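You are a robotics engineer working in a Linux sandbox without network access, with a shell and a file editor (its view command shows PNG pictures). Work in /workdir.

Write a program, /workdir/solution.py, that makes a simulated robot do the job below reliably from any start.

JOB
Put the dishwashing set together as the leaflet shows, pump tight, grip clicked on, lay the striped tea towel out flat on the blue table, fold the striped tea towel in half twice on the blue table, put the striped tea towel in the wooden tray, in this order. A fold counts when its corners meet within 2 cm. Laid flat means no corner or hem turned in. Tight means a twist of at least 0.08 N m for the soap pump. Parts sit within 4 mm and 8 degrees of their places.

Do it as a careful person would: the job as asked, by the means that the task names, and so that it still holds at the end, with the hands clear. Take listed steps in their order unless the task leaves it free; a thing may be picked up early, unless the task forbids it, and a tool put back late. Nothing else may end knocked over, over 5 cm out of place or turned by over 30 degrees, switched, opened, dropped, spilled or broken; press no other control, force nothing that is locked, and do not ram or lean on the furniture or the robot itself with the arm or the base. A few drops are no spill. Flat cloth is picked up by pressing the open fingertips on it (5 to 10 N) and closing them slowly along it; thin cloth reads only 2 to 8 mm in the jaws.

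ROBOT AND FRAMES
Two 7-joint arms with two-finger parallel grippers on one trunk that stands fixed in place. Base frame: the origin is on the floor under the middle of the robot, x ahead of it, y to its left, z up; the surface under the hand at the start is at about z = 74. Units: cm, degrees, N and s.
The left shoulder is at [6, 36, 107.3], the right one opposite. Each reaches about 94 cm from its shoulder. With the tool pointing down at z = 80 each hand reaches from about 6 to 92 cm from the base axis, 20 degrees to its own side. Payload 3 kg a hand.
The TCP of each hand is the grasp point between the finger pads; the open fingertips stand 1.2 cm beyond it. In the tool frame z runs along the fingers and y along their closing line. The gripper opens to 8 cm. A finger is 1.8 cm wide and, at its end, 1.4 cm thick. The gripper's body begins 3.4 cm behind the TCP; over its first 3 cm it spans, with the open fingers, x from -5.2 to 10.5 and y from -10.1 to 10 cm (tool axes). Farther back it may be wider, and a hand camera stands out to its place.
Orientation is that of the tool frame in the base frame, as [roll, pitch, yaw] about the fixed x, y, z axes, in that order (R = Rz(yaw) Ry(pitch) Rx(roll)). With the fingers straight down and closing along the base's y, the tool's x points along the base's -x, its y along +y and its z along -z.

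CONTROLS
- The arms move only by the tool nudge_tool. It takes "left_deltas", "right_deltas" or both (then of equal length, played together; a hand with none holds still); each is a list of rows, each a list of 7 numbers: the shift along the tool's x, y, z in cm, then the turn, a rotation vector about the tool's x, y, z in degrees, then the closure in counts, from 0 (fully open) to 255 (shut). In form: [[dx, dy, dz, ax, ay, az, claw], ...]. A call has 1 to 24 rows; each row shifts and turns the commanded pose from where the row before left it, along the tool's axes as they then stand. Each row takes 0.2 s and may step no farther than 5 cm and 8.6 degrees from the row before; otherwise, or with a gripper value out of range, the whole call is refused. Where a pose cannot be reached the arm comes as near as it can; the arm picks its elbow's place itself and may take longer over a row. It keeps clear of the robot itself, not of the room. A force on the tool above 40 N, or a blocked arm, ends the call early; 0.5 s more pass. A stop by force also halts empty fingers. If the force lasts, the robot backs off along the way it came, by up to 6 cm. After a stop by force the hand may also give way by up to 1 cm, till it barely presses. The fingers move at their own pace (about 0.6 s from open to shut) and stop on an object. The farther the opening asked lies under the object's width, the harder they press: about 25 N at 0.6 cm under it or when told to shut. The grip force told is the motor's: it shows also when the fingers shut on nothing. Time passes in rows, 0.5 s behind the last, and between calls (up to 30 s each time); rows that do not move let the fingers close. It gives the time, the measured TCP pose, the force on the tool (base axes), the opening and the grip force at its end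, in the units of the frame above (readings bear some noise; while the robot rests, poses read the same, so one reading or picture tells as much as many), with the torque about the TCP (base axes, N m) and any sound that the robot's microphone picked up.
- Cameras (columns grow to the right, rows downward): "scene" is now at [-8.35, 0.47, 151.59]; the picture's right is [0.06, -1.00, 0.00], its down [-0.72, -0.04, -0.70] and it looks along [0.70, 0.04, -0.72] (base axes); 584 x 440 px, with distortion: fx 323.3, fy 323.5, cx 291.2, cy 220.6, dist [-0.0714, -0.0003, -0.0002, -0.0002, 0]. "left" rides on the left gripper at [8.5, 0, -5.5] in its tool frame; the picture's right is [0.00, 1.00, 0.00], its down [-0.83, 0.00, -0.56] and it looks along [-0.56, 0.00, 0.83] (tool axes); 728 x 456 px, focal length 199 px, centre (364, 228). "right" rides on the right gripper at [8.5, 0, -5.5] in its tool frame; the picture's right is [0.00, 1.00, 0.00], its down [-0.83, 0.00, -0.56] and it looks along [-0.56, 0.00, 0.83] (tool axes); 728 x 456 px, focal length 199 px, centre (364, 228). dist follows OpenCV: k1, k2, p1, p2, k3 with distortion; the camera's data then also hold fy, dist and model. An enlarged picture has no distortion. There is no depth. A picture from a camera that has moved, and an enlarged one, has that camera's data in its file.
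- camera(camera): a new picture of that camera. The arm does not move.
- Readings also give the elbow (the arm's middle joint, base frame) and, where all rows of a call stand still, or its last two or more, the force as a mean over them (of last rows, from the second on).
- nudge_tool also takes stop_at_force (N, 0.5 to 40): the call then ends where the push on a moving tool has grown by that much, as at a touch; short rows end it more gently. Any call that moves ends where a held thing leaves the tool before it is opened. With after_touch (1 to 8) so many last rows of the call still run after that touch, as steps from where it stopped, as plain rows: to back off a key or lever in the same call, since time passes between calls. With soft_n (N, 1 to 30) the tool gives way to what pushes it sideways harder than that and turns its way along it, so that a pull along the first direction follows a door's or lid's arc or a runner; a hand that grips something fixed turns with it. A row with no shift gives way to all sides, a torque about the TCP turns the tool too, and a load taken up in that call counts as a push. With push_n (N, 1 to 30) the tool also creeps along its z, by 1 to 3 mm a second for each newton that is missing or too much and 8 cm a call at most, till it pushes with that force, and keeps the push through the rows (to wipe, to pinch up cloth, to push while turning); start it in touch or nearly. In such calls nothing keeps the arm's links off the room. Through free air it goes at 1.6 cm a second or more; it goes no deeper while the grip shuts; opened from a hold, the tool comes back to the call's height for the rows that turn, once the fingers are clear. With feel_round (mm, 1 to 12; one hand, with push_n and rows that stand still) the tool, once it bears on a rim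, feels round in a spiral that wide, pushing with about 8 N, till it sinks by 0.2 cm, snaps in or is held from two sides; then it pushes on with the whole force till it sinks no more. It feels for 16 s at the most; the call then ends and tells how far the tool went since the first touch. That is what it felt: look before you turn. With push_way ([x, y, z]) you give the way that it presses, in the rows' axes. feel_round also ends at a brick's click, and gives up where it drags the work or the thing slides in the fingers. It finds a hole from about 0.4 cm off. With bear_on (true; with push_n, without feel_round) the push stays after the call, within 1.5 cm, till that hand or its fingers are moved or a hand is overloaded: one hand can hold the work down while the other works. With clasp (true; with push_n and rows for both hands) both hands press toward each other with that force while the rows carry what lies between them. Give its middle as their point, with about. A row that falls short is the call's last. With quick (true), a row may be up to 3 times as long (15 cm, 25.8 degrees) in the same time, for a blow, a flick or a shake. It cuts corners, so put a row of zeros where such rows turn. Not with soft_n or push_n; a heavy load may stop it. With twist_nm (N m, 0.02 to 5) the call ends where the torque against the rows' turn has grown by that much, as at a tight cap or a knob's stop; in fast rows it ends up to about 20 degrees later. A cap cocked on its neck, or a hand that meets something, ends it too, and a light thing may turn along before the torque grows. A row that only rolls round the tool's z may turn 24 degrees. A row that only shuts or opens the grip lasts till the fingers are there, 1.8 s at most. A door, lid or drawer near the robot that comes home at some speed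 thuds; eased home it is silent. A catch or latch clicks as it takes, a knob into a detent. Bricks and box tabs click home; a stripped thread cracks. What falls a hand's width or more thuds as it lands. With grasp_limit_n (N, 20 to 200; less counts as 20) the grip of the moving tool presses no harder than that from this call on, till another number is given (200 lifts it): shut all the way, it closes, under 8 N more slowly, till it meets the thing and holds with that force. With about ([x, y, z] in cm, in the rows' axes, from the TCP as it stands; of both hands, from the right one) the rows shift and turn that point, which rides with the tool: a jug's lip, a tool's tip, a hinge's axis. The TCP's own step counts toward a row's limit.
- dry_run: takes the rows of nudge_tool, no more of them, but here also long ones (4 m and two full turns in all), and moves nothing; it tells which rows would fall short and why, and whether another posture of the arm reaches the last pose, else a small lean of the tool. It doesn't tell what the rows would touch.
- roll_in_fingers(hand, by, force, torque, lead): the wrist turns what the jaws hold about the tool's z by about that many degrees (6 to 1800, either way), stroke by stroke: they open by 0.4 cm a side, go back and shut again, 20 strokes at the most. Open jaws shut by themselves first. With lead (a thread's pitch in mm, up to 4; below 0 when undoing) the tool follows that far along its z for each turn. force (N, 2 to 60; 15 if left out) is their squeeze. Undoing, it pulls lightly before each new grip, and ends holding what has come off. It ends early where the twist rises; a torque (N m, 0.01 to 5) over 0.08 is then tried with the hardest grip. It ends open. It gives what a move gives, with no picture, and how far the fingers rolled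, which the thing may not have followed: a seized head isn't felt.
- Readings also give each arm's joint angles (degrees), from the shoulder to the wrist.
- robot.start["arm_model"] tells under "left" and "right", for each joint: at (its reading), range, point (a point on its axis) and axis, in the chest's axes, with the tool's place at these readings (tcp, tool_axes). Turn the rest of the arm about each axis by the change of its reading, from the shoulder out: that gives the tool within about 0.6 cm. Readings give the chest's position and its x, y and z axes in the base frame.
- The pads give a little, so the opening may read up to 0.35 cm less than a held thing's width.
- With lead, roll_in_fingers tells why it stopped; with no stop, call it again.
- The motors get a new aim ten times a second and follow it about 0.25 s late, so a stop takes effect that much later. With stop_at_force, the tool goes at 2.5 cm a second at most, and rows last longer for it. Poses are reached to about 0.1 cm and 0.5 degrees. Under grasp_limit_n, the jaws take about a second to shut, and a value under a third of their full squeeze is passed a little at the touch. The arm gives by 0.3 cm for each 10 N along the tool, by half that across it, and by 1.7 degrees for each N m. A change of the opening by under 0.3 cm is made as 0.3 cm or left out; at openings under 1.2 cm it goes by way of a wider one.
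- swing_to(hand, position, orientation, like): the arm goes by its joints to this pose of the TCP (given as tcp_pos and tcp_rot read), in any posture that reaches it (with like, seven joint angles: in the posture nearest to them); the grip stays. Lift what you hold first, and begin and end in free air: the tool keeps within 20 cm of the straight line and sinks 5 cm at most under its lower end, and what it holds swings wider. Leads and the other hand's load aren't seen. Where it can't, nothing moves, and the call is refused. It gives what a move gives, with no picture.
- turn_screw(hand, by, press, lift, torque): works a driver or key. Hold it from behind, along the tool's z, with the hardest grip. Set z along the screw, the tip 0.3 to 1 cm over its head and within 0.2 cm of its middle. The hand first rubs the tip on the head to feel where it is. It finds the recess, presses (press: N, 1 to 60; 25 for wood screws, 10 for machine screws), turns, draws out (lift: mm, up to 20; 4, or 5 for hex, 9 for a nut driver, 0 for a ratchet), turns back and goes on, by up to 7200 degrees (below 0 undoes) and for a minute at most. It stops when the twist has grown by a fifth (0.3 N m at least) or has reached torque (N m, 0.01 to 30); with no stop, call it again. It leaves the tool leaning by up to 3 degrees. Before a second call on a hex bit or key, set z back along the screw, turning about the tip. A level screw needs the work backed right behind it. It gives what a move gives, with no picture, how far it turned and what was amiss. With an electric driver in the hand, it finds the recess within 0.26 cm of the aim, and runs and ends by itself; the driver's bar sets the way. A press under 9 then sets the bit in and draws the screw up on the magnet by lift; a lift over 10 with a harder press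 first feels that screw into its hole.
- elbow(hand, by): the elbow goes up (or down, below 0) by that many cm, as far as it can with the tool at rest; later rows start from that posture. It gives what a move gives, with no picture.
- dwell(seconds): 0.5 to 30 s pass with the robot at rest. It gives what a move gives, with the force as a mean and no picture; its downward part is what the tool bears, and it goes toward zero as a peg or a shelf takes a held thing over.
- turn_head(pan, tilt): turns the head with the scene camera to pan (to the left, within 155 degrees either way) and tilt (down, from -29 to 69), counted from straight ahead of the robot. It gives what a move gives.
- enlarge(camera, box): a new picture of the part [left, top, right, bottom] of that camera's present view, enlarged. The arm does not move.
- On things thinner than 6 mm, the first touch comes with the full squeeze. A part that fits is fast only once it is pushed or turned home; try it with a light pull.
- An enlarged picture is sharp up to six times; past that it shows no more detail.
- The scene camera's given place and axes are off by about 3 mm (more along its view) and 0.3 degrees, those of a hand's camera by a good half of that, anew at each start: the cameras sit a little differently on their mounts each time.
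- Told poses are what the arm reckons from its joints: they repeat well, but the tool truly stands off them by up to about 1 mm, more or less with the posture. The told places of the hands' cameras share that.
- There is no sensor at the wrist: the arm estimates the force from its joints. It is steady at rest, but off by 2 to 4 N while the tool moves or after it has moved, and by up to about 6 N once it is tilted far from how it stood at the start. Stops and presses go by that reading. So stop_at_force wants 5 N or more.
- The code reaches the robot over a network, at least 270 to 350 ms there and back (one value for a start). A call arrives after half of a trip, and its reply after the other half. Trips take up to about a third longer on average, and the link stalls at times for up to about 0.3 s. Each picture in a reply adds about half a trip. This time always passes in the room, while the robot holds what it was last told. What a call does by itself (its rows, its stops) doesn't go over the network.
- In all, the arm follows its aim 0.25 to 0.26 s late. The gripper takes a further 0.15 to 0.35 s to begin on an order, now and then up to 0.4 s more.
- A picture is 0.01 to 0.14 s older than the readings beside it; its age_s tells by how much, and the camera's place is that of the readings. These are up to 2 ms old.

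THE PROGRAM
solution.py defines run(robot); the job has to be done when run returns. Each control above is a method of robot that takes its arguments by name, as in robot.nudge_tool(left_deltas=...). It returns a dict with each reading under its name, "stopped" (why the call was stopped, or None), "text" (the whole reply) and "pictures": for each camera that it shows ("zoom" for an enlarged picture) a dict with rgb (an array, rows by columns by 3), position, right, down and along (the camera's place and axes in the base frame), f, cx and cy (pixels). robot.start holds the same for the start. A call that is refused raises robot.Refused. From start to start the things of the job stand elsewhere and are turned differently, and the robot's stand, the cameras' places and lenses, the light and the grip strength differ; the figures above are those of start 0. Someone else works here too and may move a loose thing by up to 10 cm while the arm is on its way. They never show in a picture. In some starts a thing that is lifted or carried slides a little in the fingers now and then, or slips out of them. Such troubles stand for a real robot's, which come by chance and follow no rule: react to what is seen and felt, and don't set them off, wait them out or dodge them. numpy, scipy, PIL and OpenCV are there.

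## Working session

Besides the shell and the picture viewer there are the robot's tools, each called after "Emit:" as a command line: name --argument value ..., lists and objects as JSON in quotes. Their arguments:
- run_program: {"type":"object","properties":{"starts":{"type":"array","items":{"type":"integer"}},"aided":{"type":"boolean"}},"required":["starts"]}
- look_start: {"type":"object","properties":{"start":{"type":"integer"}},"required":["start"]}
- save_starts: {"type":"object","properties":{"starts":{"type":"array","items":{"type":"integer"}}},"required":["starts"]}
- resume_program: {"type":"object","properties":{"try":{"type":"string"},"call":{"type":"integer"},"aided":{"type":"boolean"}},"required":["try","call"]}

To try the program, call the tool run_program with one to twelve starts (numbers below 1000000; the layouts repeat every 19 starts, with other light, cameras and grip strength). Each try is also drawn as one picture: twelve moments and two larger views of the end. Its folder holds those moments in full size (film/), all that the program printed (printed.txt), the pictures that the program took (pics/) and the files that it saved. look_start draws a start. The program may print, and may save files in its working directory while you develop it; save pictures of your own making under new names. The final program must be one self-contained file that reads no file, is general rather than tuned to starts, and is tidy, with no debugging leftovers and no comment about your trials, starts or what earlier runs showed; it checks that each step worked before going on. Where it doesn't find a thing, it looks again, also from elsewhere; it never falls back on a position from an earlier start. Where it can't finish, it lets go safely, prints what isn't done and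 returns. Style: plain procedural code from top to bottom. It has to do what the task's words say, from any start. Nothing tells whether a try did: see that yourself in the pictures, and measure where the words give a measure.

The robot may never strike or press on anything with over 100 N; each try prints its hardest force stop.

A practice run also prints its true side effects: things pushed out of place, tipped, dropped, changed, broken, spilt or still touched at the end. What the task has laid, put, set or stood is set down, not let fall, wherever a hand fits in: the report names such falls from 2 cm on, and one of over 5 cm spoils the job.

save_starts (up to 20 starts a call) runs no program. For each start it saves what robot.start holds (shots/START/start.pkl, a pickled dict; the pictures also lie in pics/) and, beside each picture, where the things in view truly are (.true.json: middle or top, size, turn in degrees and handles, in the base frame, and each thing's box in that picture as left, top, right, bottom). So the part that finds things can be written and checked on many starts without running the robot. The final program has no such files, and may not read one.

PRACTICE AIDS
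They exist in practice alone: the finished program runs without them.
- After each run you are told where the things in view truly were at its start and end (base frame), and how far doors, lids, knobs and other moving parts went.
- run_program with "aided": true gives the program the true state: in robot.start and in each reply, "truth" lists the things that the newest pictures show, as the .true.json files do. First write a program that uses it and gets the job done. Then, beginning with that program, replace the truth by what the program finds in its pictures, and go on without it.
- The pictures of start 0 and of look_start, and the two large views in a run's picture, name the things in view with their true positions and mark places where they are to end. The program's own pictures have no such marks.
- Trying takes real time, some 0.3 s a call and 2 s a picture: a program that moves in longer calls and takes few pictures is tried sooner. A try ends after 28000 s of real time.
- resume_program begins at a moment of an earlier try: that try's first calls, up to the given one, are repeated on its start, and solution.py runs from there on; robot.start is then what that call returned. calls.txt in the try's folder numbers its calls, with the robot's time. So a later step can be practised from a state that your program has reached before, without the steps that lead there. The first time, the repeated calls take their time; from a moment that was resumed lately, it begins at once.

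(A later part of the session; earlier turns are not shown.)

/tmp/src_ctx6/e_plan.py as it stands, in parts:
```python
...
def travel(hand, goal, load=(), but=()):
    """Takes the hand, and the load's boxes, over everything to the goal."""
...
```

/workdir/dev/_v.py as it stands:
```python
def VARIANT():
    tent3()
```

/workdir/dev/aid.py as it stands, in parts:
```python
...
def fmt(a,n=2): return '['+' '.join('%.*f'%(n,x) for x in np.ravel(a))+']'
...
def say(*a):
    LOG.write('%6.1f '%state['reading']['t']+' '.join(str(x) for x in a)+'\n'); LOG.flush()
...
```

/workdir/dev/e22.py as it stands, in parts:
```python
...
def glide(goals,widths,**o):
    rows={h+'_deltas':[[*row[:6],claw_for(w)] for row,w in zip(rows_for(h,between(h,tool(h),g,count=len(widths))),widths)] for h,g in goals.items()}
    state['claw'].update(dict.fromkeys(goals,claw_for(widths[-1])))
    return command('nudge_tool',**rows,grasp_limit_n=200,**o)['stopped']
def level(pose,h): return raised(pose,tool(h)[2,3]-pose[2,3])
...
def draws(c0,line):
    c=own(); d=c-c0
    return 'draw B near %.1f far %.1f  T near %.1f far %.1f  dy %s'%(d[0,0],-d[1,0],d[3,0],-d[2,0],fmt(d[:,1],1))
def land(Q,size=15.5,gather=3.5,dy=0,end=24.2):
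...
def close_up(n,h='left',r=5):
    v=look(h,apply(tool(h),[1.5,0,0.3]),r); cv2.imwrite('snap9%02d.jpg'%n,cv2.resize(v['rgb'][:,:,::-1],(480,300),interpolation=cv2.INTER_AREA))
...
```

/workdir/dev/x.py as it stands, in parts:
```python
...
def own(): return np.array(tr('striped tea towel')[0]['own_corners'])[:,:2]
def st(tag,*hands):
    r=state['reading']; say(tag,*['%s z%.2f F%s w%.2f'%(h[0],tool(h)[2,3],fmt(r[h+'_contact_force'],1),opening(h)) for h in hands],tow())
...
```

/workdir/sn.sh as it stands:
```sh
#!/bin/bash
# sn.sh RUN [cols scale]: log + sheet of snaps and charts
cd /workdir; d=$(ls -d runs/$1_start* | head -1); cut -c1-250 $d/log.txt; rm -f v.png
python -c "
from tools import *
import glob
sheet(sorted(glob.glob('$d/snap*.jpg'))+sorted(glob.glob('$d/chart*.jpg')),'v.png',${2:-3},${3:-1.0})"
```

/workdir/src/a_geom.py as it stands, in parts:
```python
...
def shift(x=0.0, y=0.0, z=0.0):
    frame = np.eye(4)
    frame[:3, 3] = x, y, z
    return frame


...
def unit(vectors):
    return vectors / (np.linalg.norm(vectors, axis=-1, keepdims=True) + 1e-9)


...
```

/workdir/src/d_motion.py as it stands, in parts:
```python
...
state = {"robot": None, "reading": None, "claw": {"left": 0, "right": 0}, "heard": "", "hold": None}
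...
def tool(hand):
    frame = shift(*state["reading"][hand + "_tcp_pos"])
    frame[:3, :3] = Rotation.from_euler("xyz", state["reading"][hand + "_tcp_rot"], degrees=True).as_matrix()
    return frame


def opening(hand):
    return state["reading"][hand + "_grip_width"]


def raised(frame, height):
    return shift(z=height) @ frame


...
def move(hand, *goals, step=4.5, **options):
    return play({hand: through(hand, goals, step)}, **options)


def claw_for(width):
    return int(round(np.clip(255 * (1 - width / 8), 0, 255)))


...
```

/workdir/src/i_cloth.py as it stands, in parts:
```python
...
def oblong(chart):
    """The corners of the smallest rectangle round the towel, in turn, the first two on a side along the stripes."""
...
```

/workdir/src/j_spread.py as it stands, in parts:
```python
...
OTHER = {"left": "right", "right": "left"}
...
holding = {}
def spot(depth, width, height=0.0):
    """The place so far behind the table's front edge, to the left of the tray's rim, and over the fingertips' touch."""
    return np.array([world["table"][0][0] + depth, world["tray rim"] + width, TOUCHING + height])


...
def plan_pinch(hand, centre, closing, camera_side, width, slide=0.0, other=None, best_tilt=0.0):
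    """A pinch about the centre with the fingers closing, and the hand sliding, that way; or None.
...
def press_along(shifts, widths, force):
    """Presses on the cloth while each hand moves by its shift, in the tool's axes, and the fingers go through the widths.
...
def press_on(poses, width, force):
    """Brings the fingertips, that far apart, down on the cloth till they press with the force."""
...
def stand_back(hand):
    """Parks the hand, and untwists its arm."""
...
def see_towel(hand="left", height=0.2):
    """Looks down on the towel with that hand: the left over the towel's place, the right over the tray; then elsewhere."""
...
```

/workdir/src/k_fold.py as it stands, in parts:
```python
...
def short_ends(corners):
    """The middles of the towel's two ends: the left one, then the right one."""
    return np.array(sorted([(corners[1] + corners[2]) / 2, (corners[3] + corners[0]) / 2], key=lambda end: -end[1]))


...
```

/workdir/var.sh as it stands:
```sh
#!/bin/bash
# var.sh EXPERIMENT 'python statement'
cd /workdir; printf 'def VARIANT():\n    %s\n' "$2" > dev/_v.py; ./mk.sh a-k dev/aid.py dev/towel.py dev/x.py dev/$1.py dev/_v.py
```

```bash
cd /workdir && cat >> dev/e22.py <<'EOF'
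def tent4(w=7,lift=5,inset=2.3,wide=7,force=5,stop=3.8,hover=0.6,shots=True):
    o=oblong(see_towel()[0]); say('oblong',fmt(o,1)); c0=own()
    for h in OTHER: stand_back(h)
    left,right=short_ends(o); line=unit(right-left); across=np.array([-line[1],line[0]])
    R=plan_pinch('right',right-2.2*line,across,line,w); L=plan_pinch('left',left+(inset+0.3+0.12*lift)*line,across,-line,wide)
    holding.update(left=L,right=R); press_on({'right':R.pose},w,8)
    press_along({'right':(0,0,0)},np.linspace(w,0,9)[1:],8); say('crease',opening('right'),draws(c0,line))
    state['claw']['left']=claw_for(wide); travel('left',raised(L.pose,8))
    move('right',raised(R.pose,lift),step=1.0); say('lift',draws(c0,line)); move('left',raised(L.pose,2.5))
    move('left',raised(L.pose,0.2),step=0.5,stop_at_force=6); press_along({'left':(0,0,0)},[wide]*4,force); st('down','left'); say(draws(c0,line))
    press_along({'left':(0,0,0)},np.linspace(wide,stop,5)[1:],force); say('w',opening('left'),fmt(tool('left')[:3,3]),draws(c0,line))
    if shots: close_up(1)
    up=raised(level(L.pose,'left'),0.15+hover); glide({'left':up},[stop]*2); say('up',fmt(tool('left')[:3,3]),draws(c0,line))
    if shots: close_up(2)
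    glide({'left':up},np.linspace(stop,0,5)[1:]); say('shut',opening('left'),draws(c0,line)); close_up(3)
    Q={h:tool(h) for h in OTHER}; span=np.linalg.norm(Q['left'][:3,3]-Q['right'][:3,3]); say('span',span)
    Q['right']=shift(0,Q['left'][1,3]-span-Q['right'][1,3]+0.2,0)@Q['right']
    return land(Q,dy=spot(0,8)[1]-right[1])
EOF
./var.sh e22 'tent4()'
```

```text
2340 solution.py
```

Emit:
resume_program --try "028_start18" --call 413 --aided true

```text
start 18: the program ran to its end; ended at 950 s after 37 calls; force stops 0; side effects: st grid on the floor; st pad1 on the floor; st pad2 on the floor; st bottle on the floor; st pump on the floor; st soap on the floor; picture: runs/052_start18/film.png
truly, at the start (base frame, cm): stoneware organizer middle [71.6, 26.5, 75.5], turned -102.0 degrees; drain insert middle [58.0, 20.5, 76.3], turned -15.0 degrees; scouring pad middle [64.9, 45.8, 76.5], turned -130.0 degrees; scouring pad middle [47.2, 13.4, 76.5], turned -122.0 degrees; amber soap bottle middle [70.8, -2.8, 79.1], turned 87.0 degrees; brush cup middle [47.3, -3.6, 75.4], turned 3.0 degrees; dish soap cake middle [54.3, 8.9, 74.6], turned -20.0 degrees; pot brush head middle [47.1, 21.9, 76.3], turned -96.0 degrees; soap pump middle [51.2, 6.6, 76.2], turned 33.0 degrees; pot brush grip middle [61.5, -1.3, 75.8], turned 40.0 degrees; striped tea towel middle [68.0, -15.7, 76.7], its own corners [[69.4, -14.0, 74.3], [78.9, -8.5, 76.7], [66.7, -10.9, 79.8], [62.1, -27.8, 74.1]], 16% lying open; blue table top [69.9, -5.0, 74.0], turned -90.0 degrees; tray top [60.0, -42.0, 74.5], turned -90.0 degrees; pump stand middle [57.5, 34.0, 78.2], turned -90.0 degrees; wooden tray middle [60.0, -42.0, 75.1], turned -90.0 degrees
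truly, at the end (base frame, cm): stoneware organizer middle [68.9, 40.0, 75.5], turned -82.0 degrees; drain insert middle [37.2, 67.5, 2.8], turned 31.0 degrees; scouring pad middle [42.8, 79.5, 1.7], turned 155.0 degrees; scouring pad middle [41.8, 75.5, 2.9], turned 154.0 degrees; amber soap bottle middle [55.7, 70.5, 2.9], turned 90.0 degrees; brush cup middle [-231.0, -580.0, -5998.7], turned -24.0 degrees; dish soap cake middle [30.0, 69.8, 2.1], turned -24.0 degrees; pot brush head middle [38.6, 71.0, 2.8], turned 133.0 degrees; soap pump middle [37.5, 75.3, 2.8], turned -93.0 degrees; pot brush grip middle [36.0, 79.4, 2.3], turned -146.0 degrees; striped tea towel middle [60.3, -10.5, 74.4], its own corners [[54.9, 1.4, 74.4], [56.7, 1.3, 74.2], [56.8, 1.2, 74.1], [55.1, 1.5, 74.5]], 26% lying open; blue table top [69.9, -5.0, 74.0], turned -90.0 degrees; tray top [60.0, -42.0, 74.5], turned -90.0 degrees
```

```bash
cd /workdir && ./sn.sh 052 3 1.0
```

```text
 862.3 table ((39.9, 99.9), (-65.0, 55.0)) leaflet None [41.2 -1.7 74.1] [72.7 -2.1 75.0] [72.5 -1.3 75.1] [41.5 -1.3 74.2] open 0.52 top 75.3
 868.9 chart #0 area 0.54 [41.2 -1.7 74.1] [72.7 -2.1 75.0] [72.5 -1.3 75.1] [41.5 -1.3 74.2] open 0.52 top 75.3
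 868.9 oblong [73.7 -24.4 73.7 -0.8 41.1 -0.8 41.1 -24.4]
 883.8 pressed r z75.42 F7.2
 892.2 crease 0.42 draw B near 0.2 far 0.1  T near 0.1 far 0.1  dy [-1.5 -1.1 -1.2 -1.4]
 899.6 lift draw B near 0.8 far 0.5  T near 0.7 far 0.5  dy [-2.5 -2.0 -2.1 -2.4]
 904.5 down l z75.55 F[0.5 -0.3 5.3] w6.94 [42.0 -4.2 74.1] [72.2 -4.2 75.0] [72.0 -3.5 75.0] [42.2 -3.7 74.2] open 0.45 top 80.5
 904.5 draw B near 0.8 far 0.5  T near 0.7 far 0.5  dy [-2.5 -2.1 -2.2 -2.4]
 908.0 w 3.78 [57.39 -3.91 75.54] draw B near 2.3 far 2.2  T near 2.4 far 2.3  dy [-1.7 -1.3 -1.4 -1.6]
 909.8 up [57.35 -4.01 76.23] draw B near 2.3 far 2.2  T near 2.4 far 2.3  dy [-1.7 -1.3 -1.4 -1.6]
 918.2 shut 0.45 draw B near 4.4 far 3.8  T near 4.3 far 3.9  dy [-0.4 -0.4 -0.5 -0.6]
 918.2 span 18.4968267548788
 921.3 HANG drop [14.2 12.1 11.8 13.4] dx [-1.0 3.4 4.5 -1.4] dy [2.4 1.8 2.5 2.6] 0.45 0.42
 925.5   at -3.5 17 [35.6 -0.1 78.2] [39.9 -0.7 80.4] [40.9 0.0 80.7] [34.6 0.0 79.2] open 0.08 top 94.2
 927.5   at -3.5 9 [35.9 0.1 70.1] [39.3 -0.4 72.3] [41.0 -0.2 74.3] [34.8 0.2 71.1] open 0.08 top 86.2
 929.7   at 8 3 [37.5 0.3 73.5] [40.5 0.1 74.1] [42.4 -0.3 74.1] [37.6 0.5 73.8] open 0.19 top 80.1
 932.0   at 21.0 2.5 [49.7 0.5 74.3] [52.5 0.8 74.2] [52.6 0.6 74.1] [49.7 0.5 74.4] open 0.22 top 79.5
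 933.3   at 24.2 1 [52.9 0.5 74.1] [55.9 0.7 74.2] [56.0 0.5 74.1] [52.9 0.6 74.3] open 0.23 top 78.3
 941.0 released ('left', 'right') {'wipe': array([4.5, 0. ])} [54.9 1.4 74.4] [56.7 1.3 74.2] [56.8 1.2 74.1] [55.1 1.5 74.5] open 0.26 top 76.1
 941.0 rel [1.8 -0.1 -0.2] [1.9 -0.2 -0.3] [0.2 0.1 0.1] MAXD 1.93 [54.9 1.4 74.4] [56.7 1.3 74.2] [56.8 1.2 74.1] [55.1 1.5 74.5] open 0.26 top 76.1
 949.3 chart #1 area 0.27 [54.9 1.4 74.4] [56.7 1.3 74.2] [56.8 1.2 74.1] [55.1 1.5 74.5] open 0.26 top 76.1
```

View /workdir/v.png

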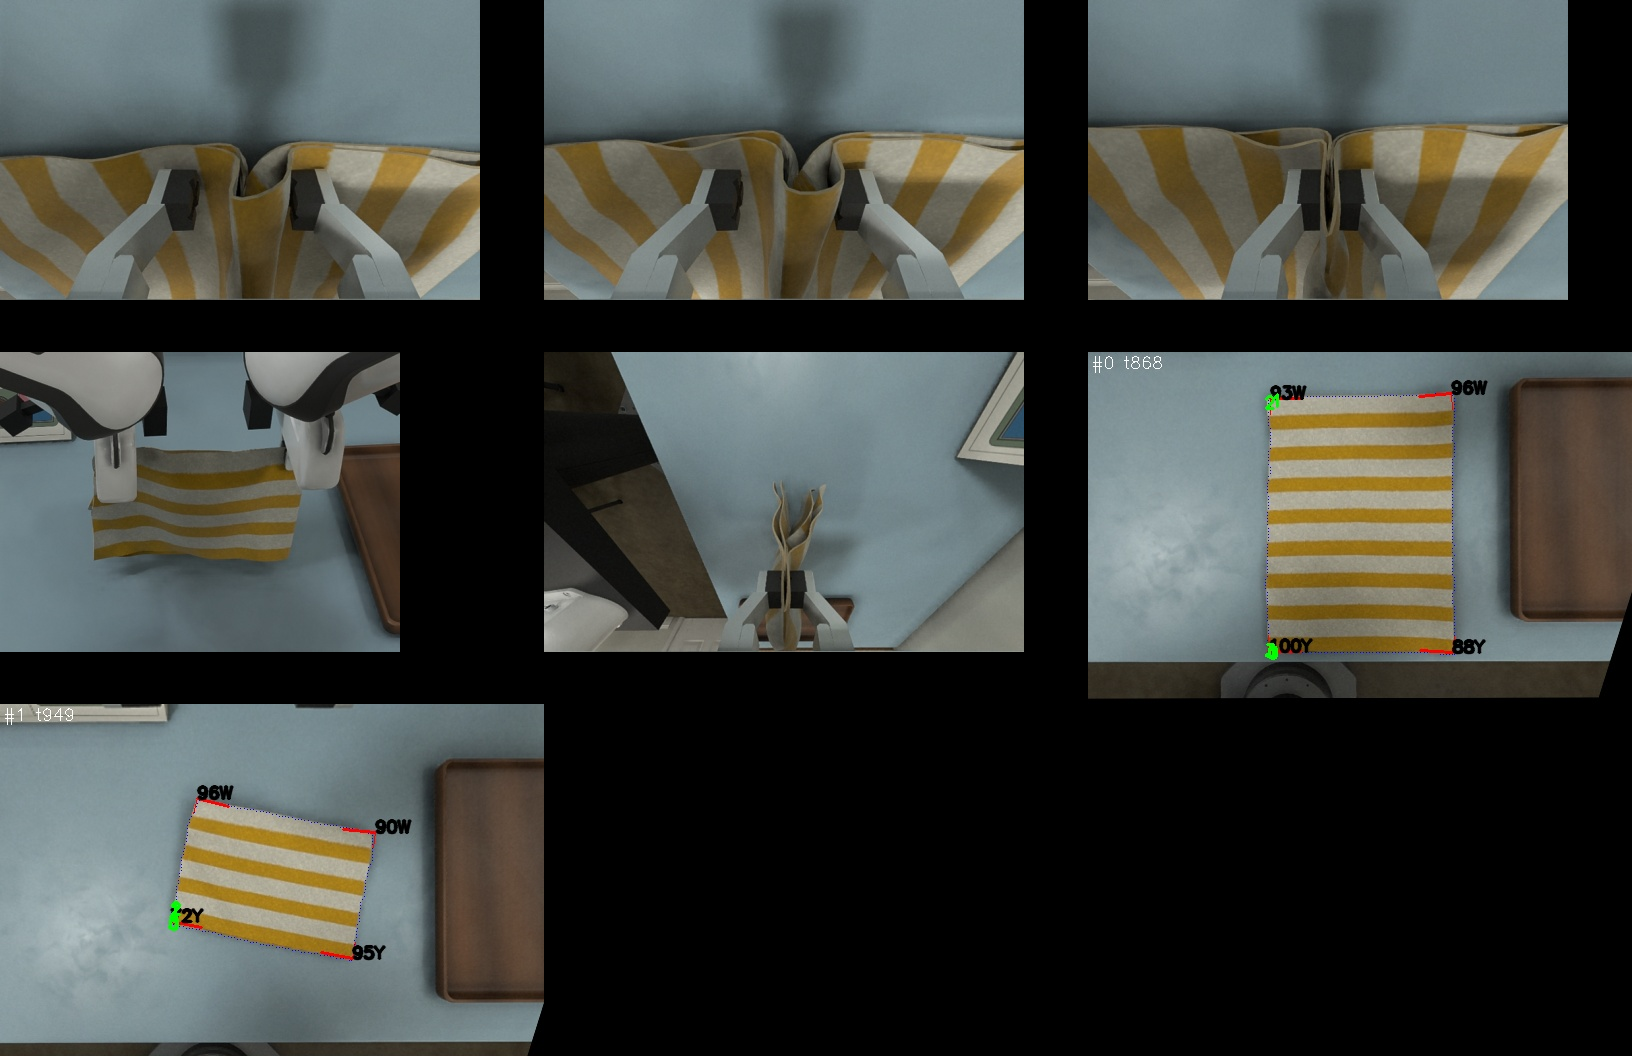

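```bash
cd /workdir
cat src/a_geom.py src/b_models.py src/e_plan.py src/f_atowel.py src/f_look.py
```

```text
import re
from collections import namedtuple

import cv2
import numpy as np
from scipy import ndimage
from scipy.spatial import cKDTree
from scipy.spatial.transform import Rotation

TABLE = 74.0
RANDOM = np.random.default_rng(0)


# ---------------------------------------------------------------- frames (4 x 4, cm and degrees)

def shift(x=0.0, y=0.0, z=0.0):
    frame = np.eye(4)
    frame[:3, 3] = x, y, z
    return frame


def turn(x=0.0, y=0.0, z=0.0):
    """The frame turned by a rotation vector."""
    frame = np.eye(4)
    frame[:3, :3] = Rotation.from_rotvec([x, y, z], degrees=True).as_matrix()
    return frame


def inverse(frame):
    return np.linalg.inv(frame)


def apply(frame, points):
    return np.asarray(points, float) @ frame[:3, :3].T + frame[:3, 3]


def unit(vectors):
    return vectors / (np.linalg.norm(vectors, axis=-1, keepdims=True) + 1e-9)


def wrap(angle, period=360.0):
    return (angle + period / 2) % period - period / 2


def heading(vector):
    return np.degrees(np.arctan2(vector[1], vector[0]))


def rotation_vector(frame):
    return Rotation.from_matrix(frame[:3, :3]).as_rotvec(degrees=True)


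def pointing_down(position, yaw=0.0, tilt=0.0, side=0.0):
    """A tool pose. At yaw 0 the camera is on the robot's side; a tilt above 0 raises the camera."""
    return shift(*position) @ turn(z=yaw) @ turn(y=180) @ turn(y=tilt) @ turn(x=side)


# ---------------------------------------------------------------- shapes

RING_ANGLES = np.radians(np.concatenate([90 * k + np.linspace(0, 90, 9) for k in range(4)]))
RING_CORNERS = np.repeat([[1, 1], [-1, 1], [-1, -1], [1, -1]], 9, axis=0)


def ring(z, half_x, half_y, radius):
    """The points round a level rectangle with rounded corners."""
    flat = RING_CORNERS * [half_x - radius, half_y - radius] + radius * np.c_[np.cos(RING_ANGLES), np.sin(RING_ANGLES)]
    return np.c_[flat, np.full(len(flat), z)]


def solid(sections, place=np.eye(4)):
    """A body through cross-sections of rising z, each (z, radius) or (z, half x, half y, corner radius)."""
    sections = np.array([(z, *size) if len(size) == 3 else (z, *size * 3) for z, *size in sections], float)
    capped = [(sections[0, 0], 0, 0, 0), *sections, (sections[-1, 0], 0, 0, 0)]
    rings = np.array([ring(*section) for section in capped])
    angles = RING_ANGLES + wrap(np.roll(RING_ANGLES, -1) - RING_ANGLES, 2 * np.pi) / 2
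    outward = np.c_[np.cos(angles), np.sin(angles), 0 * angles]
    middles = (rings + np.roll(rings, -1, 1)) / 2
    rise = np.diff(middles, axis=0)
    normals = unit(outward * rise[..., 2:] - [0, 0, 1] * (rise * outward).sum(-1, keepdims=True))
    return dict(sections=sections, inward=inverse(place), rings=apply(place, rings),
                normals=normals @ place[:3, :3].T, middles=apply(place, (middles[1:] + middles[:-1]) / 2))


def box(x, y, z, radius=0.02):
    half = (x[1] - x[0]) / 2, (y[1] - y[0]) / 2, radius
    return solid([(z[0], *half), (z[1], *half)], shift(np.mean(x), np.mean(y)))


def distance(solids, points):
    """About how far the points lie outside the solids (below 0: inside)."""
    nearest = np.full(points.shape[:-1], np.inf)
    for body in solids:
        x, y, z = np.moveaxis(apply(body["inward"], points), -1, 0)
        heights = body["sections"][:, 0]
        half_x, half_y, radius = (np.interp(z, heights, body["sections"][:, k]) for k in (1, 2, 3))
        dx, dy = np.abs(x) - half_x + radius, np.abs(y) - half_y + radius
        flat = np.hypot(np.maximum(dx, 0), np.maximum(dy, 0)) + np.minimum(np.maximum(dx, dy), 0) - radius
        dz = np.maximum(heights[0] - z, z - heights[-1])
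        outside = np.hypot(np.maximum(flat, 0), np.maximum(dz, 0))
        nearest = np.minimum(nearest, outside + np.minimum(np.maximum(flat, dz), 0))
    return nearest


def along_segments(starts, ends, spacing):
    """Evenly spaced points on line segments, and the segments' directions there."""
    lengths = np.linalg.norm(ends - starts, axis=1)
    total = np.cumsum(lengths)
    marks = np.arange(spacing / 2, total[-1], spacing)
    index = np.searchsorted(total, marks)
    ways = unit(ends - starts)[index]
    return ends[index] - ways * (total[index] - marks)[:, None], ways


def surface(solids, spacing):
    """Points all over the solids."""
    points = []
    for body in solids:
        for lower, upper in zip(body["rings"], body["rings"][1:]):
            for share in np.linspace(0, 1, int(np.linalg.norm(upper - lower, axis=1).max() / spacing) + 2):
                loop = lower + share * (upper - lower)
                points += [loop[::9], along_segments(loop, np.roll(loop, -1, 0), spacing)[0]]
    points = np.concatenate(points)
    return points[np.unique(np.round(points / spacing * 1.5), axis=0, return_index=True)[1]]


def model(solids, lines=(), spacing=0.5):
    """A thing's shape, from its foot up. Lines are rims that show on its faces."""
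    return dict(solids=solids, lines=list(lines), points=surface(solids, spacing))


BOTTLE_WELL, CUP_WELL, SQUARE_WELL, WELL_FLOOR = -7.7, -1.3, 6.4, 1.0
PAD = model([solid([(0, 3.0, 1.05, 0.1), (0.2, 3.2, 1.25, 0.3), (4.8, 3.2, 1.25, 0.3), (5, 3.0, 1.05, 0.1)])])
MODELS = {
    "organizer": model([solid([(0, 11, 4.2, 1.2), (3, 11, 4.2, 1.2)])],
                       [ring(3, 2.6, 2.6, 2.6) + [BOTTLE_WELL, 0, 0], ring(3, 2.8, 2.8, 2.8) + [CUP_WELL, 0, 0],
                        ring(3, 3.65, 3.35, 0.02) + [SQUARE_WELL, 0, 0]]),
    "insert": model([box((-3.5, 3.5), (-3.2, 3.2), (0, 0.4)), box((-3.0, 3.0), (-0.15, 0.15), (0.4, 4.6))]),
    "pink pad": PAD,
    "blue pad": PAD,
    "bottle": model([solid([(0, 2.2), (0.2, 2.4), (7.0, 2.4), (7.6, 2.25), (8.2, 1.85)]),
                     solid([(8.2, 1.3), (10.2, 1.3)])], [ring(10.2, 1.15, 1.15, 1.15)]),
    "pump": model([solid([(-7, 0.14), (-6.75, 0.23), (0, 0.23)]), solid([(0, 1.8), (2.1, 1.8)]),
                   solid([(2.1, 0.75), (2.7, 0.75)]), solid([(2.7, 0.4), (4.0, 0.4)]), solid([(4.0, 1.1), (5, 1.1)]),
                   box((-0.38, 0.38), (1.0, 3.6), (4.3, 4.9), 0.1)]),
    "cup": model([solid([(0, 2.35), (0.25, 2.6), (2.9, 2.6)])], [ring(2.9, 2.35, 2.35, 2.35)]),
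    "cake": model([solid([(0, 1.9), (0.2, 2.1), (1.2, 2.1)])]),
    "brush head": model([solid([(0, 1.95), (0.2, 2.1), (2.4, 1.75)]), solid([(2.4, 2.0), (3.6, 2.0)]),
                         solid([(3.6, 0.45), (4.35, 0.45), (4.6, 0.25)])]),
    "brush grip": model([solid([(0, 1.2), (1.3, 1.2), (2.15, 1.8), (3.1, 1.8), (3.3, 1.65), (3.55, 1.2), (3.7, 0.5)])]),
    "stand": model([box((-3.4, 3.4), (-3.6, 3.6), (0, 0.8), 0.4), box((-3.4, 3.4), (-2.1, 2.1), (7.6, 8.5), 0.4),
                    box((-3.1, -2.2), (-1.8, 1.8), (0.8, 7.6)), box((2.2, 3.1), (-1.8, 1.8), (0.8, 7.6))],
                   [ring(8.5, 0.8, 0.8, 0.8)]),
    "tray": model([solid([(0, 14.5, 11, 1.2), (2.2, 14.5, 11, 1.2)])], spacing=1.0),
    "leaflet": model([solid([(0, 0.15, 21, 0.02), (29.7, 0.15, 21, 0.02)], turn(y=27))], spacing=1.0),
    "table": model([box((-30, 30), (-60, 60), (-2.0, 0))], spacing=2.0),
}


def hand_model(width):
    """What the hand's own camera sees of the hand, in the tool frame."""
    fingers = [box((-half, half), sorted([side * width / 2 - side * 0.1, side * (width / 2 + thickness)]), (back, front))
               for side in (-1, 1) for back, front, half, thickness in ((-0.7, 1.25, 1.0, 1.6), (-3.4, -0.7, 1.2, 2.6))]
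    return model(fingers + [box((-1.9, 1.9), (-10, 10), (-5, -3.3))], spacing=2.0)


# The mean and the spread of each thing's shades, counted from the table's.
COLOURS = {
    "table": ((-0.05, 0.0, 0.0), (0.3, 0.025, 0.03)),
    "organizer": ((-0.15, 0.015, -0.15), (0.4, 0.03, 0.05)),
    "insert": ((-0.15, 0.115, -0.12), (0.7, 0.03, 0.035)),
    "pink pad": ((-0.3, 0.52, -0.21), (0.4, 0.11, 0.06)),
    "blue pad": ((-0.5, -0.3, 0.38), (0.4, 0.12, 0.11)),
    "bottle": ((-0.95, 0.43, -0.45), (0.4, 0.16, 0.25)),
    "pump": ((-1.2, 0.09, -0.09), (0.35, 0.06, 0.07)),
    "cup": ((-0.1, 0.135, -0.17), (0.35, 0.035, 0.04)),
    "cake": ((0.05, 0.07, -0.41), (0.35, 0.04, 0.07)),
    "brush head": ((-0.35, 0.3, -0.54), (0.35, 0.08, 0.1)),
    "brush grip": ((-0.75, 0.33, -0.38), (0.3, 0.08, 0.1)),
    "stand": ((-0.4, 0.33, -0.55), (0.45, 0.07, 0.09)),
    "yellow": ((-0.35, 0.37, -1.25), (0.35, 0.06, 0.2)),
    "tray": ((-0.7, 0.37, -0.44), (0.3, 0.07, 0.09)),
}

# The ways in which each thing stands or lies: a rotation, and the headings that look different.
UPRIGHT = np.eye(4)
ROUND, HALF_TURN, FULL_TURN = [0], range(0, 180, 15), range(0, 360, 15)
RESTS = {
    "organizer": [(UPRIGHT, range(0, 360, 6))],
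    "insert": [(UPRIGHT, HALF_TURN)],
    "pink pad": [(UPRIGHT, HALF_TURN)],
    "blue pad": [(UPRIGHT, HALF_TURN)],
    "bottle": [(UPRIGHT, ROUND)],
    "pump": [(turn(y=102.3) @ turn(z=roll), FULL_TURN) for roll in (-13.5, 193.5)],
    "cup": [(UPRIGHT, ROUND)],
    "cake": [(UPRIGHT, ROUND)],
    "brush head": [(UPRIGHT, ROUND)],
    "brush grip": [(UPRIGHT, ROUND)],
    "stand": [(UPRIGHT, HALF_TURN)],
    "tray": [(UPRIGHT, range(0, 180, 6))],
}
FALLEN_OVER = {"insert": turn(x=54), "pink pad": turn(x=90), "blue pad": turn(x=90), "bottle": turn(y=90),
               "cup": turn(y=90), "brush head": turn(y=91.7), "brush grip": turn(y=82)}


# ---------------------------------------------------------------- keeping clear of things

# Boxes in the tool frame, each (lowest corner, highest corner).
HAND_BOXES = [((-1.7, -10.2, -5.0), (1.7, 10.2, -3.4)), ((-2.4, -10.2, -8.0), (2.4, 10.2, -5.0)),
              ((-3.2, -10.2, -11.5), (3.2, 10.2, -8.0)), ((-5.2, -1.7, -8.9), (0.0, 1.7, -4.3)),
              ((7.2, -1.5, -8.7), (11.0, 1.5, -4.5)), ((0.0, -1.5, -11.5), (9.0, 1.5, -6.4)),
              ((-4.6, -4.6, -16.0), (4.6, 4.6, -11.5)), ((-6.0, -6.0, -27.0), (6.0, 6.0, -16.0))]
FINGER_STEPS = [(-0.3, 1.2, 1.5), (-1.8, -0.3, 2.0), (-3.4, -1.8, 2.6)]
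CORNERS = np.array([[x, y, z] for x in (0, 1) for y in (0, 1) for z in (0, 1)])
world = {"things": {}, "table": None, "towel": np.zeros((0, 3)), "seated": []}


def finger_boxes(narrowest, widest):
    """The room that the fingers take up between two openings."""
    return [((-0.9, min(inner, outer), back), (0.9, max(inner, outer), front))
            for back, front, thickness in FINGER_STEPS
            for inner, outer in np.outer([-1, 1], [narrowest / 2, widest / 2 + thickness])]


def obstacles(*but):
    things = [apply(frame, MODELS[name]["points"]) for name, frame in world["things"].items() if name not in but]
    return np.concatenate([world["towel"], *things])


def clearance(pose, boxes, points):
    """The least gap between the boxes at this tool pose and the points, up to 3 cm."""
    low, high = np.moveaxis(np.array(boxes, float), 1, 0)
    local = apply(inverse(pose), points)
    local = local[((local > low.min(0) - 3) & (local < high.max(0) + 3)).all(1)]
    beyond = np.maximum(low[:, None] - local, local - high[:, None])
    return (np.linalg.norm(np.maximum(beyond, 0), axis=-1) + np.minimum(beyond.max(-1), 0)).min(initial=3.0)


def height_over_table(pose, boxes):
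    low, high = np.moveaxis(np.array(boxes, float), 1, 0)
    return apply(pose, low[:, None] + CORNERS * (high - low)[:, None])[..., 2].min() - TABLE


def room_at(pose, fingers, points, own=np.zeros((0, 3))):
    """The least gap round the hand at a pose and on its way in. Only the fingers may touch the own points."""
    gaps = [height_over_table(pose, HAND_BOXES), height_over_table(pose, fingers) + 0.8,
            clearance(pose, HAND_BOXES, own) + 0.8]
    for back in (0, 2.5, 5, 7.5):
        if min(gaps) > 0:
            gaps.append(clearance(pose @ shift(z=-back), HAND_BOXES + fingers, points))
    return min(gaps)


def way_over(hand, start, goal, boxes, points):
    """Stops from start to goal that lead up, across and down, no higher than is needed to pass the points."""
    best = None
    for height in min(start[2, 3], goal[2, 3]) + np.arange(0, 24, 2.0):
        up, down = (raised(pose, max(height - pose[2, 3], 0)) for pose in (start, goal))
        gap = min(min(clearance(pose, boxes, points), height_over_table(pose, boxes), arm_stretch(hand, pose) - 20.5)
                  for pose in between(hand, up, down, 2.0))
        if best is None or gap > best[0] + 0.2:
            best = gap, [up, down, goal]
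        if gap > 1.5:
            break
    return best[1]


def travel(hand, goal, load=(), but=()):
    """Takes the hand, and the load's boxes, over everything to the goal."""
    boxes = HAND_BOXES + finger_boxes(opening(hand), max(opening(hand), 8 - state["claw"][hand] * 8 / 255)) + list(load)
    stopped = move(hand, *way_over(hand, tool(hand), goal, boxes, obstacles(*but)))
    if stopped:
        raise Setback(f"the {hand} hand was stopped on its way: {stopped}")
    if np.linalg.norm(tool(hand)[:3, 3] - goal[:3, 3]) > 1.5:
        raise Setback(f"the {hand} hand fell short")


def towel_heap(view):
    """Points over the crumpled towel, for the hands to keep clear of."""
    grid = floor_grid(*world["table"], 1.0)
    yellow = sample(likeness(view, "yellow"), project(view, grid + [0, 0, 2]), cv2.BORDER_CONSTANT) > 0.5
    labels, count = ndimage.label(ndimage.binary_dilation(yellow, iterations=2))
    heap = labels == 1 + np.bincount(labels[yellow], minlength=count + 2)[1:].argmax()
    depth = ndimage.distance_transform_edt(heap)[heap]
    return np.concatenate([grid[heap] + np.outer(share * np.minimum(depth * 1.5, 7), [0, 0, 1]) for share in (0.5, 1)])


# ---------------------------------------------------------------- looking

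PARTS = ["stand", "pink pad", "blue pad", "bottle", "cake", "brush head", "brush grip", "insert", "cup", "pump"]
PARKED = {"left": pointing_down([30, 62, 112]), "right": pointing_down([30, -58, 112])}
UNTWISTED = [-45, -40, 0, 148, 0, 72, -45]
FOUND, CONFIRMED = 0.3, 0.21
HAND_SHOWS_FROM_ROW = 386
lenses = {}


def learn_lenses():
    """Notes each camera's lens, and how it sits on its carrier."""
    for camera, picture in state["reading"]["pictures"].items():
        frame = shift(*picture["position"])
        frame[:3, :3] = np.transpose([picture["right"], picture["down"], picture["along"]])
        lenses[camera] = dict(mount=frame if camera == "scene" else inverse(tool(camera)) @ frame, error=np.zeros(3),
                              f=picture["f"], cx=picture["cx"], cy=picture["cy"], size=picture["rgb"].shape[1::-1])


def look(camera, centre=None, radius=None):
    """An enlarged view of a ball round the centre; without one, of all that the camera sees."""
    lens = lenses[camera]
    carrier = np.eye(4) if camera == "scene" else tool(camera)
    size = np.array(lens["size"])
    room = size if camera == "scene" else size * [1, HAND_SHOWS_FROM_ROW / size[1]]
    middle, half = room / 2, size / 2 * room[1] / size[1]
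    if centre is not None:
        x, y, depth = apply(inverse(carrier @ lens["mount"]), centre)
        depth = max(depth, 2.0)
        half = size / size[1] * np.clip(lens["f"] * radius * np.linalg.norm([x, y, depth]) / depth ** 2, size[1] / 12, half[1])
        middle = np.clip([lens["cx"] + lens["f"] * x / depth, lens["cy"] + lens["f"] * y / depth], half, room - half)
    picture = state["robot"].enlarge(camera=camera, box=[int(edge) for edge in np.r_[middle - half, middle + half]])
    blockers = [] if camera == "scene" else [(hand_model(opening(camera)), carrier)]
    view = as_view(picture["pictures"]["zoom"], blockers, lens.get("table_blueness"))
    lens.setdefault("table_blueness", view["table_blueness"])
    view.update(axes=carrier[:3, :3], position=view["position"] + carrier[:3, :3] @ lens["error"])
    return view


def middle_of(name, frame=None):
    points = MODELS[name]["points"]
    return apply(world["things"][name] if frame is None else frame, (points.min(0) + points.max(0)) / 2)


def radius_of(name):
    return np.linalg.norm(np.ptp(MODELS[name]["points"], axis=0)) / 2


def bodies(*but):
    return [(MODELS[name], frame) for name, frame in world["things"].items() if name not in but]


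def set_place(name, frame):
    """Notes a thing's place. What sits in the organizer goes with it."""
    for part in world["seated"] if name == "organizer" else []:
        world["things"][part] = frame @ inverse(world["things"][name]) @ world["things"][part]
    world["things"][name] = frame


def park(*hands):
    for hand in hands:
        here = tool(hand)
        move(hand, raised(here, max(100 - here[2, 3], 0)), PARKED[hand])


def overhead(hand, x, y, height=30.0):
    """A pose from which the hand's camera looks straight down on the place, or as nearly as the arm reaches."""
    offset = np.array([x + 7, y]) - SHOULDERS[hand]
    return pointing_down([*SHOULDERS[hand] + unit(offset) * min(np.linalg.norm(offset), 70), TABLE + height], tilt=17)


def look_down(hand, x, y, height=30.0, load=(), but=()):
    travel(hand, overhead(hand, x, y, height), load, but)
    return look(hand, [x, y, TABLE], 0.72 * (height + 8))


def find(views, name, area, rests=None):
    """Searches the area for the thing and notes where it is. Gives whether it was found."""
    (front, back), (right, left) = world["table"]
    area = np.clip(area[0], front + 1, back), np.clip(area[1], right, left - 1)
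    matches = [search(views, name, rests or RESTS[name], area, bodies(name))]
    if name == "pump" and "stand" in world["things"]:
        hanging = world["things"]["stand"] @ shift(z=8.5)
        matches += [judge(views, name, hanging @ turn(z=yaw), table_ways(FULL_TURN), bodies(name)) for yaw in FULL_TURN]
    score, frame = max(matches, key=lambda match: match[0])
    note("find", name, score, frame)
    found = score > FOUND and middle_of(name, frame)[0] > front
    if found:
        set_place(name, frame)
    return found


def around(point, reach):
    return (point[0] - reach, point[0] + reach), (point[1] - reach, point[1] + reach)


def look_for(name, load=(), but=()):
    """Finds a thing that is not where it was, and may have fallen over: first round there, then all over the table."""
    (front, _), (_, left) = world["table"]
    places = [(front + depth, left - width) for width in (15, 40, 65) for depth in (12, 30)]
    if name in world["things"]:
        x, y, _ = middle_of(name)
        places = [(x, y), (x + 5, y - 8), (x - 3, y + 8)] + sorted(places, key=lambda place: np.hypot(place[0] - x, place[1] - y))
    rests = RESTS[name] + [(FALLEN_OVER[name], FULL_TURN)] if name in FALLEN_OVER else None
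    for place in places:
        if find([look_down("left", *place, 26, load, but)], name, around(place, 20), rests):
            return
    raise Setback(f"the {name} was not found")


def calibrate():
    """Sees the organizer from several sides, which tells where it is and how far the left camera sits off its mount."""
    equations, seen, views = [np.c_[np.zeros((3, 2)), np.eye(3) / 20]], [np.zeros(3)], []
    for yaw, offset in ((-75, 2), (0, -6), (0, 3), (75, 2)):
        centre = middle_of("organizer")
        travel("left", pointing_down(centre + [0, 0, 16], yaw) @ shift(x=offset))
        views.append(look("left", centre, 12.5))
        sight = unit(centre - views[-1]["position"])
        ways = table_ways(range(0, 360, 6)) + [[*0.5 * sight, 0, 0, 0]]
        score, frame = max((judge(views[-1:], "organizer", world["things"]["organizer"], ways, bodies("organizer"),
                                  (spread, 0.6, 0.3, 0.1)) for spread in (1.0, 1.5, 2.0)), key=lambda match: match[0])
        if score < FOUND:
            return False
        weights = np.eye(3) - 0.6 * np.outer(sight, sight)
        equations.append(weights @ np.c_[np.eye(3)[:, :2], -views[-1]["axes"]])
        seen.append(weights @ (apply(frame, [0, 0, 3]) - [0, 0, TABLE + 3]))
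    solution, misfit = np.linalg.lstsq(np.concatenate(equations), np.concatenate(seen), rcond=None)[:2]
    note("calibrate", solution, misfit)
    if misfit[0] > 0.05:
        return False
    lenses["left"]["error"] += solution[2:]
    for view in views:
        view["position"] += view["axes"] @ solution[2:]
    frame[:3, 3] = *solution[:2], TABLE
    world["things"]["organizer"] = fit(views, MODELS["organizer"], frame, ways[:3], bodies("organizer"), (0.3, 0.1))[0]
    world["things"]["leaflet"] = fit(views, MODELS["leaflet"], world["things"]["leaflet"], ways[:3], bodies("leaflet"), (2, 1, 0.3))[0]
    return True


def survey():
    """Finds the table and everything on it."""
    learn_lenses()
    play({hand: between(hand, tool(hand), PARKED[hand], count=24) for hand in PARKED})
    scene = look("scene")
    world["table"] = (front, back), (right, left) = table_area(scene)
    world["things"]["leaflet"] = find_leaflet(scene, world["table"])
    find([scene], "tray", world["table"])
    world["tray rim"] = world["things"]["tray"][1, 3] + 11
    views = [look_down("left", front + 19, left - width) for width in (22, 58)]
    world["towel"] = towel_heap(views[1])
    area = (front, front + 44), (left - 88, left)
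    found = find(views, "organizer", area)
    for attempt in range(4):
        if attempt or not found:
            look_for("organizer")
        if calibrate():
            break
    else:
        raise Setback("the organizer could not be measured")
    for view in views:
        view["position"] += view["axes"] @ lenses["left"]["error"]
    for name in [name for name in PARTS if not find(views, name, area)]:
        look_for(name)
```

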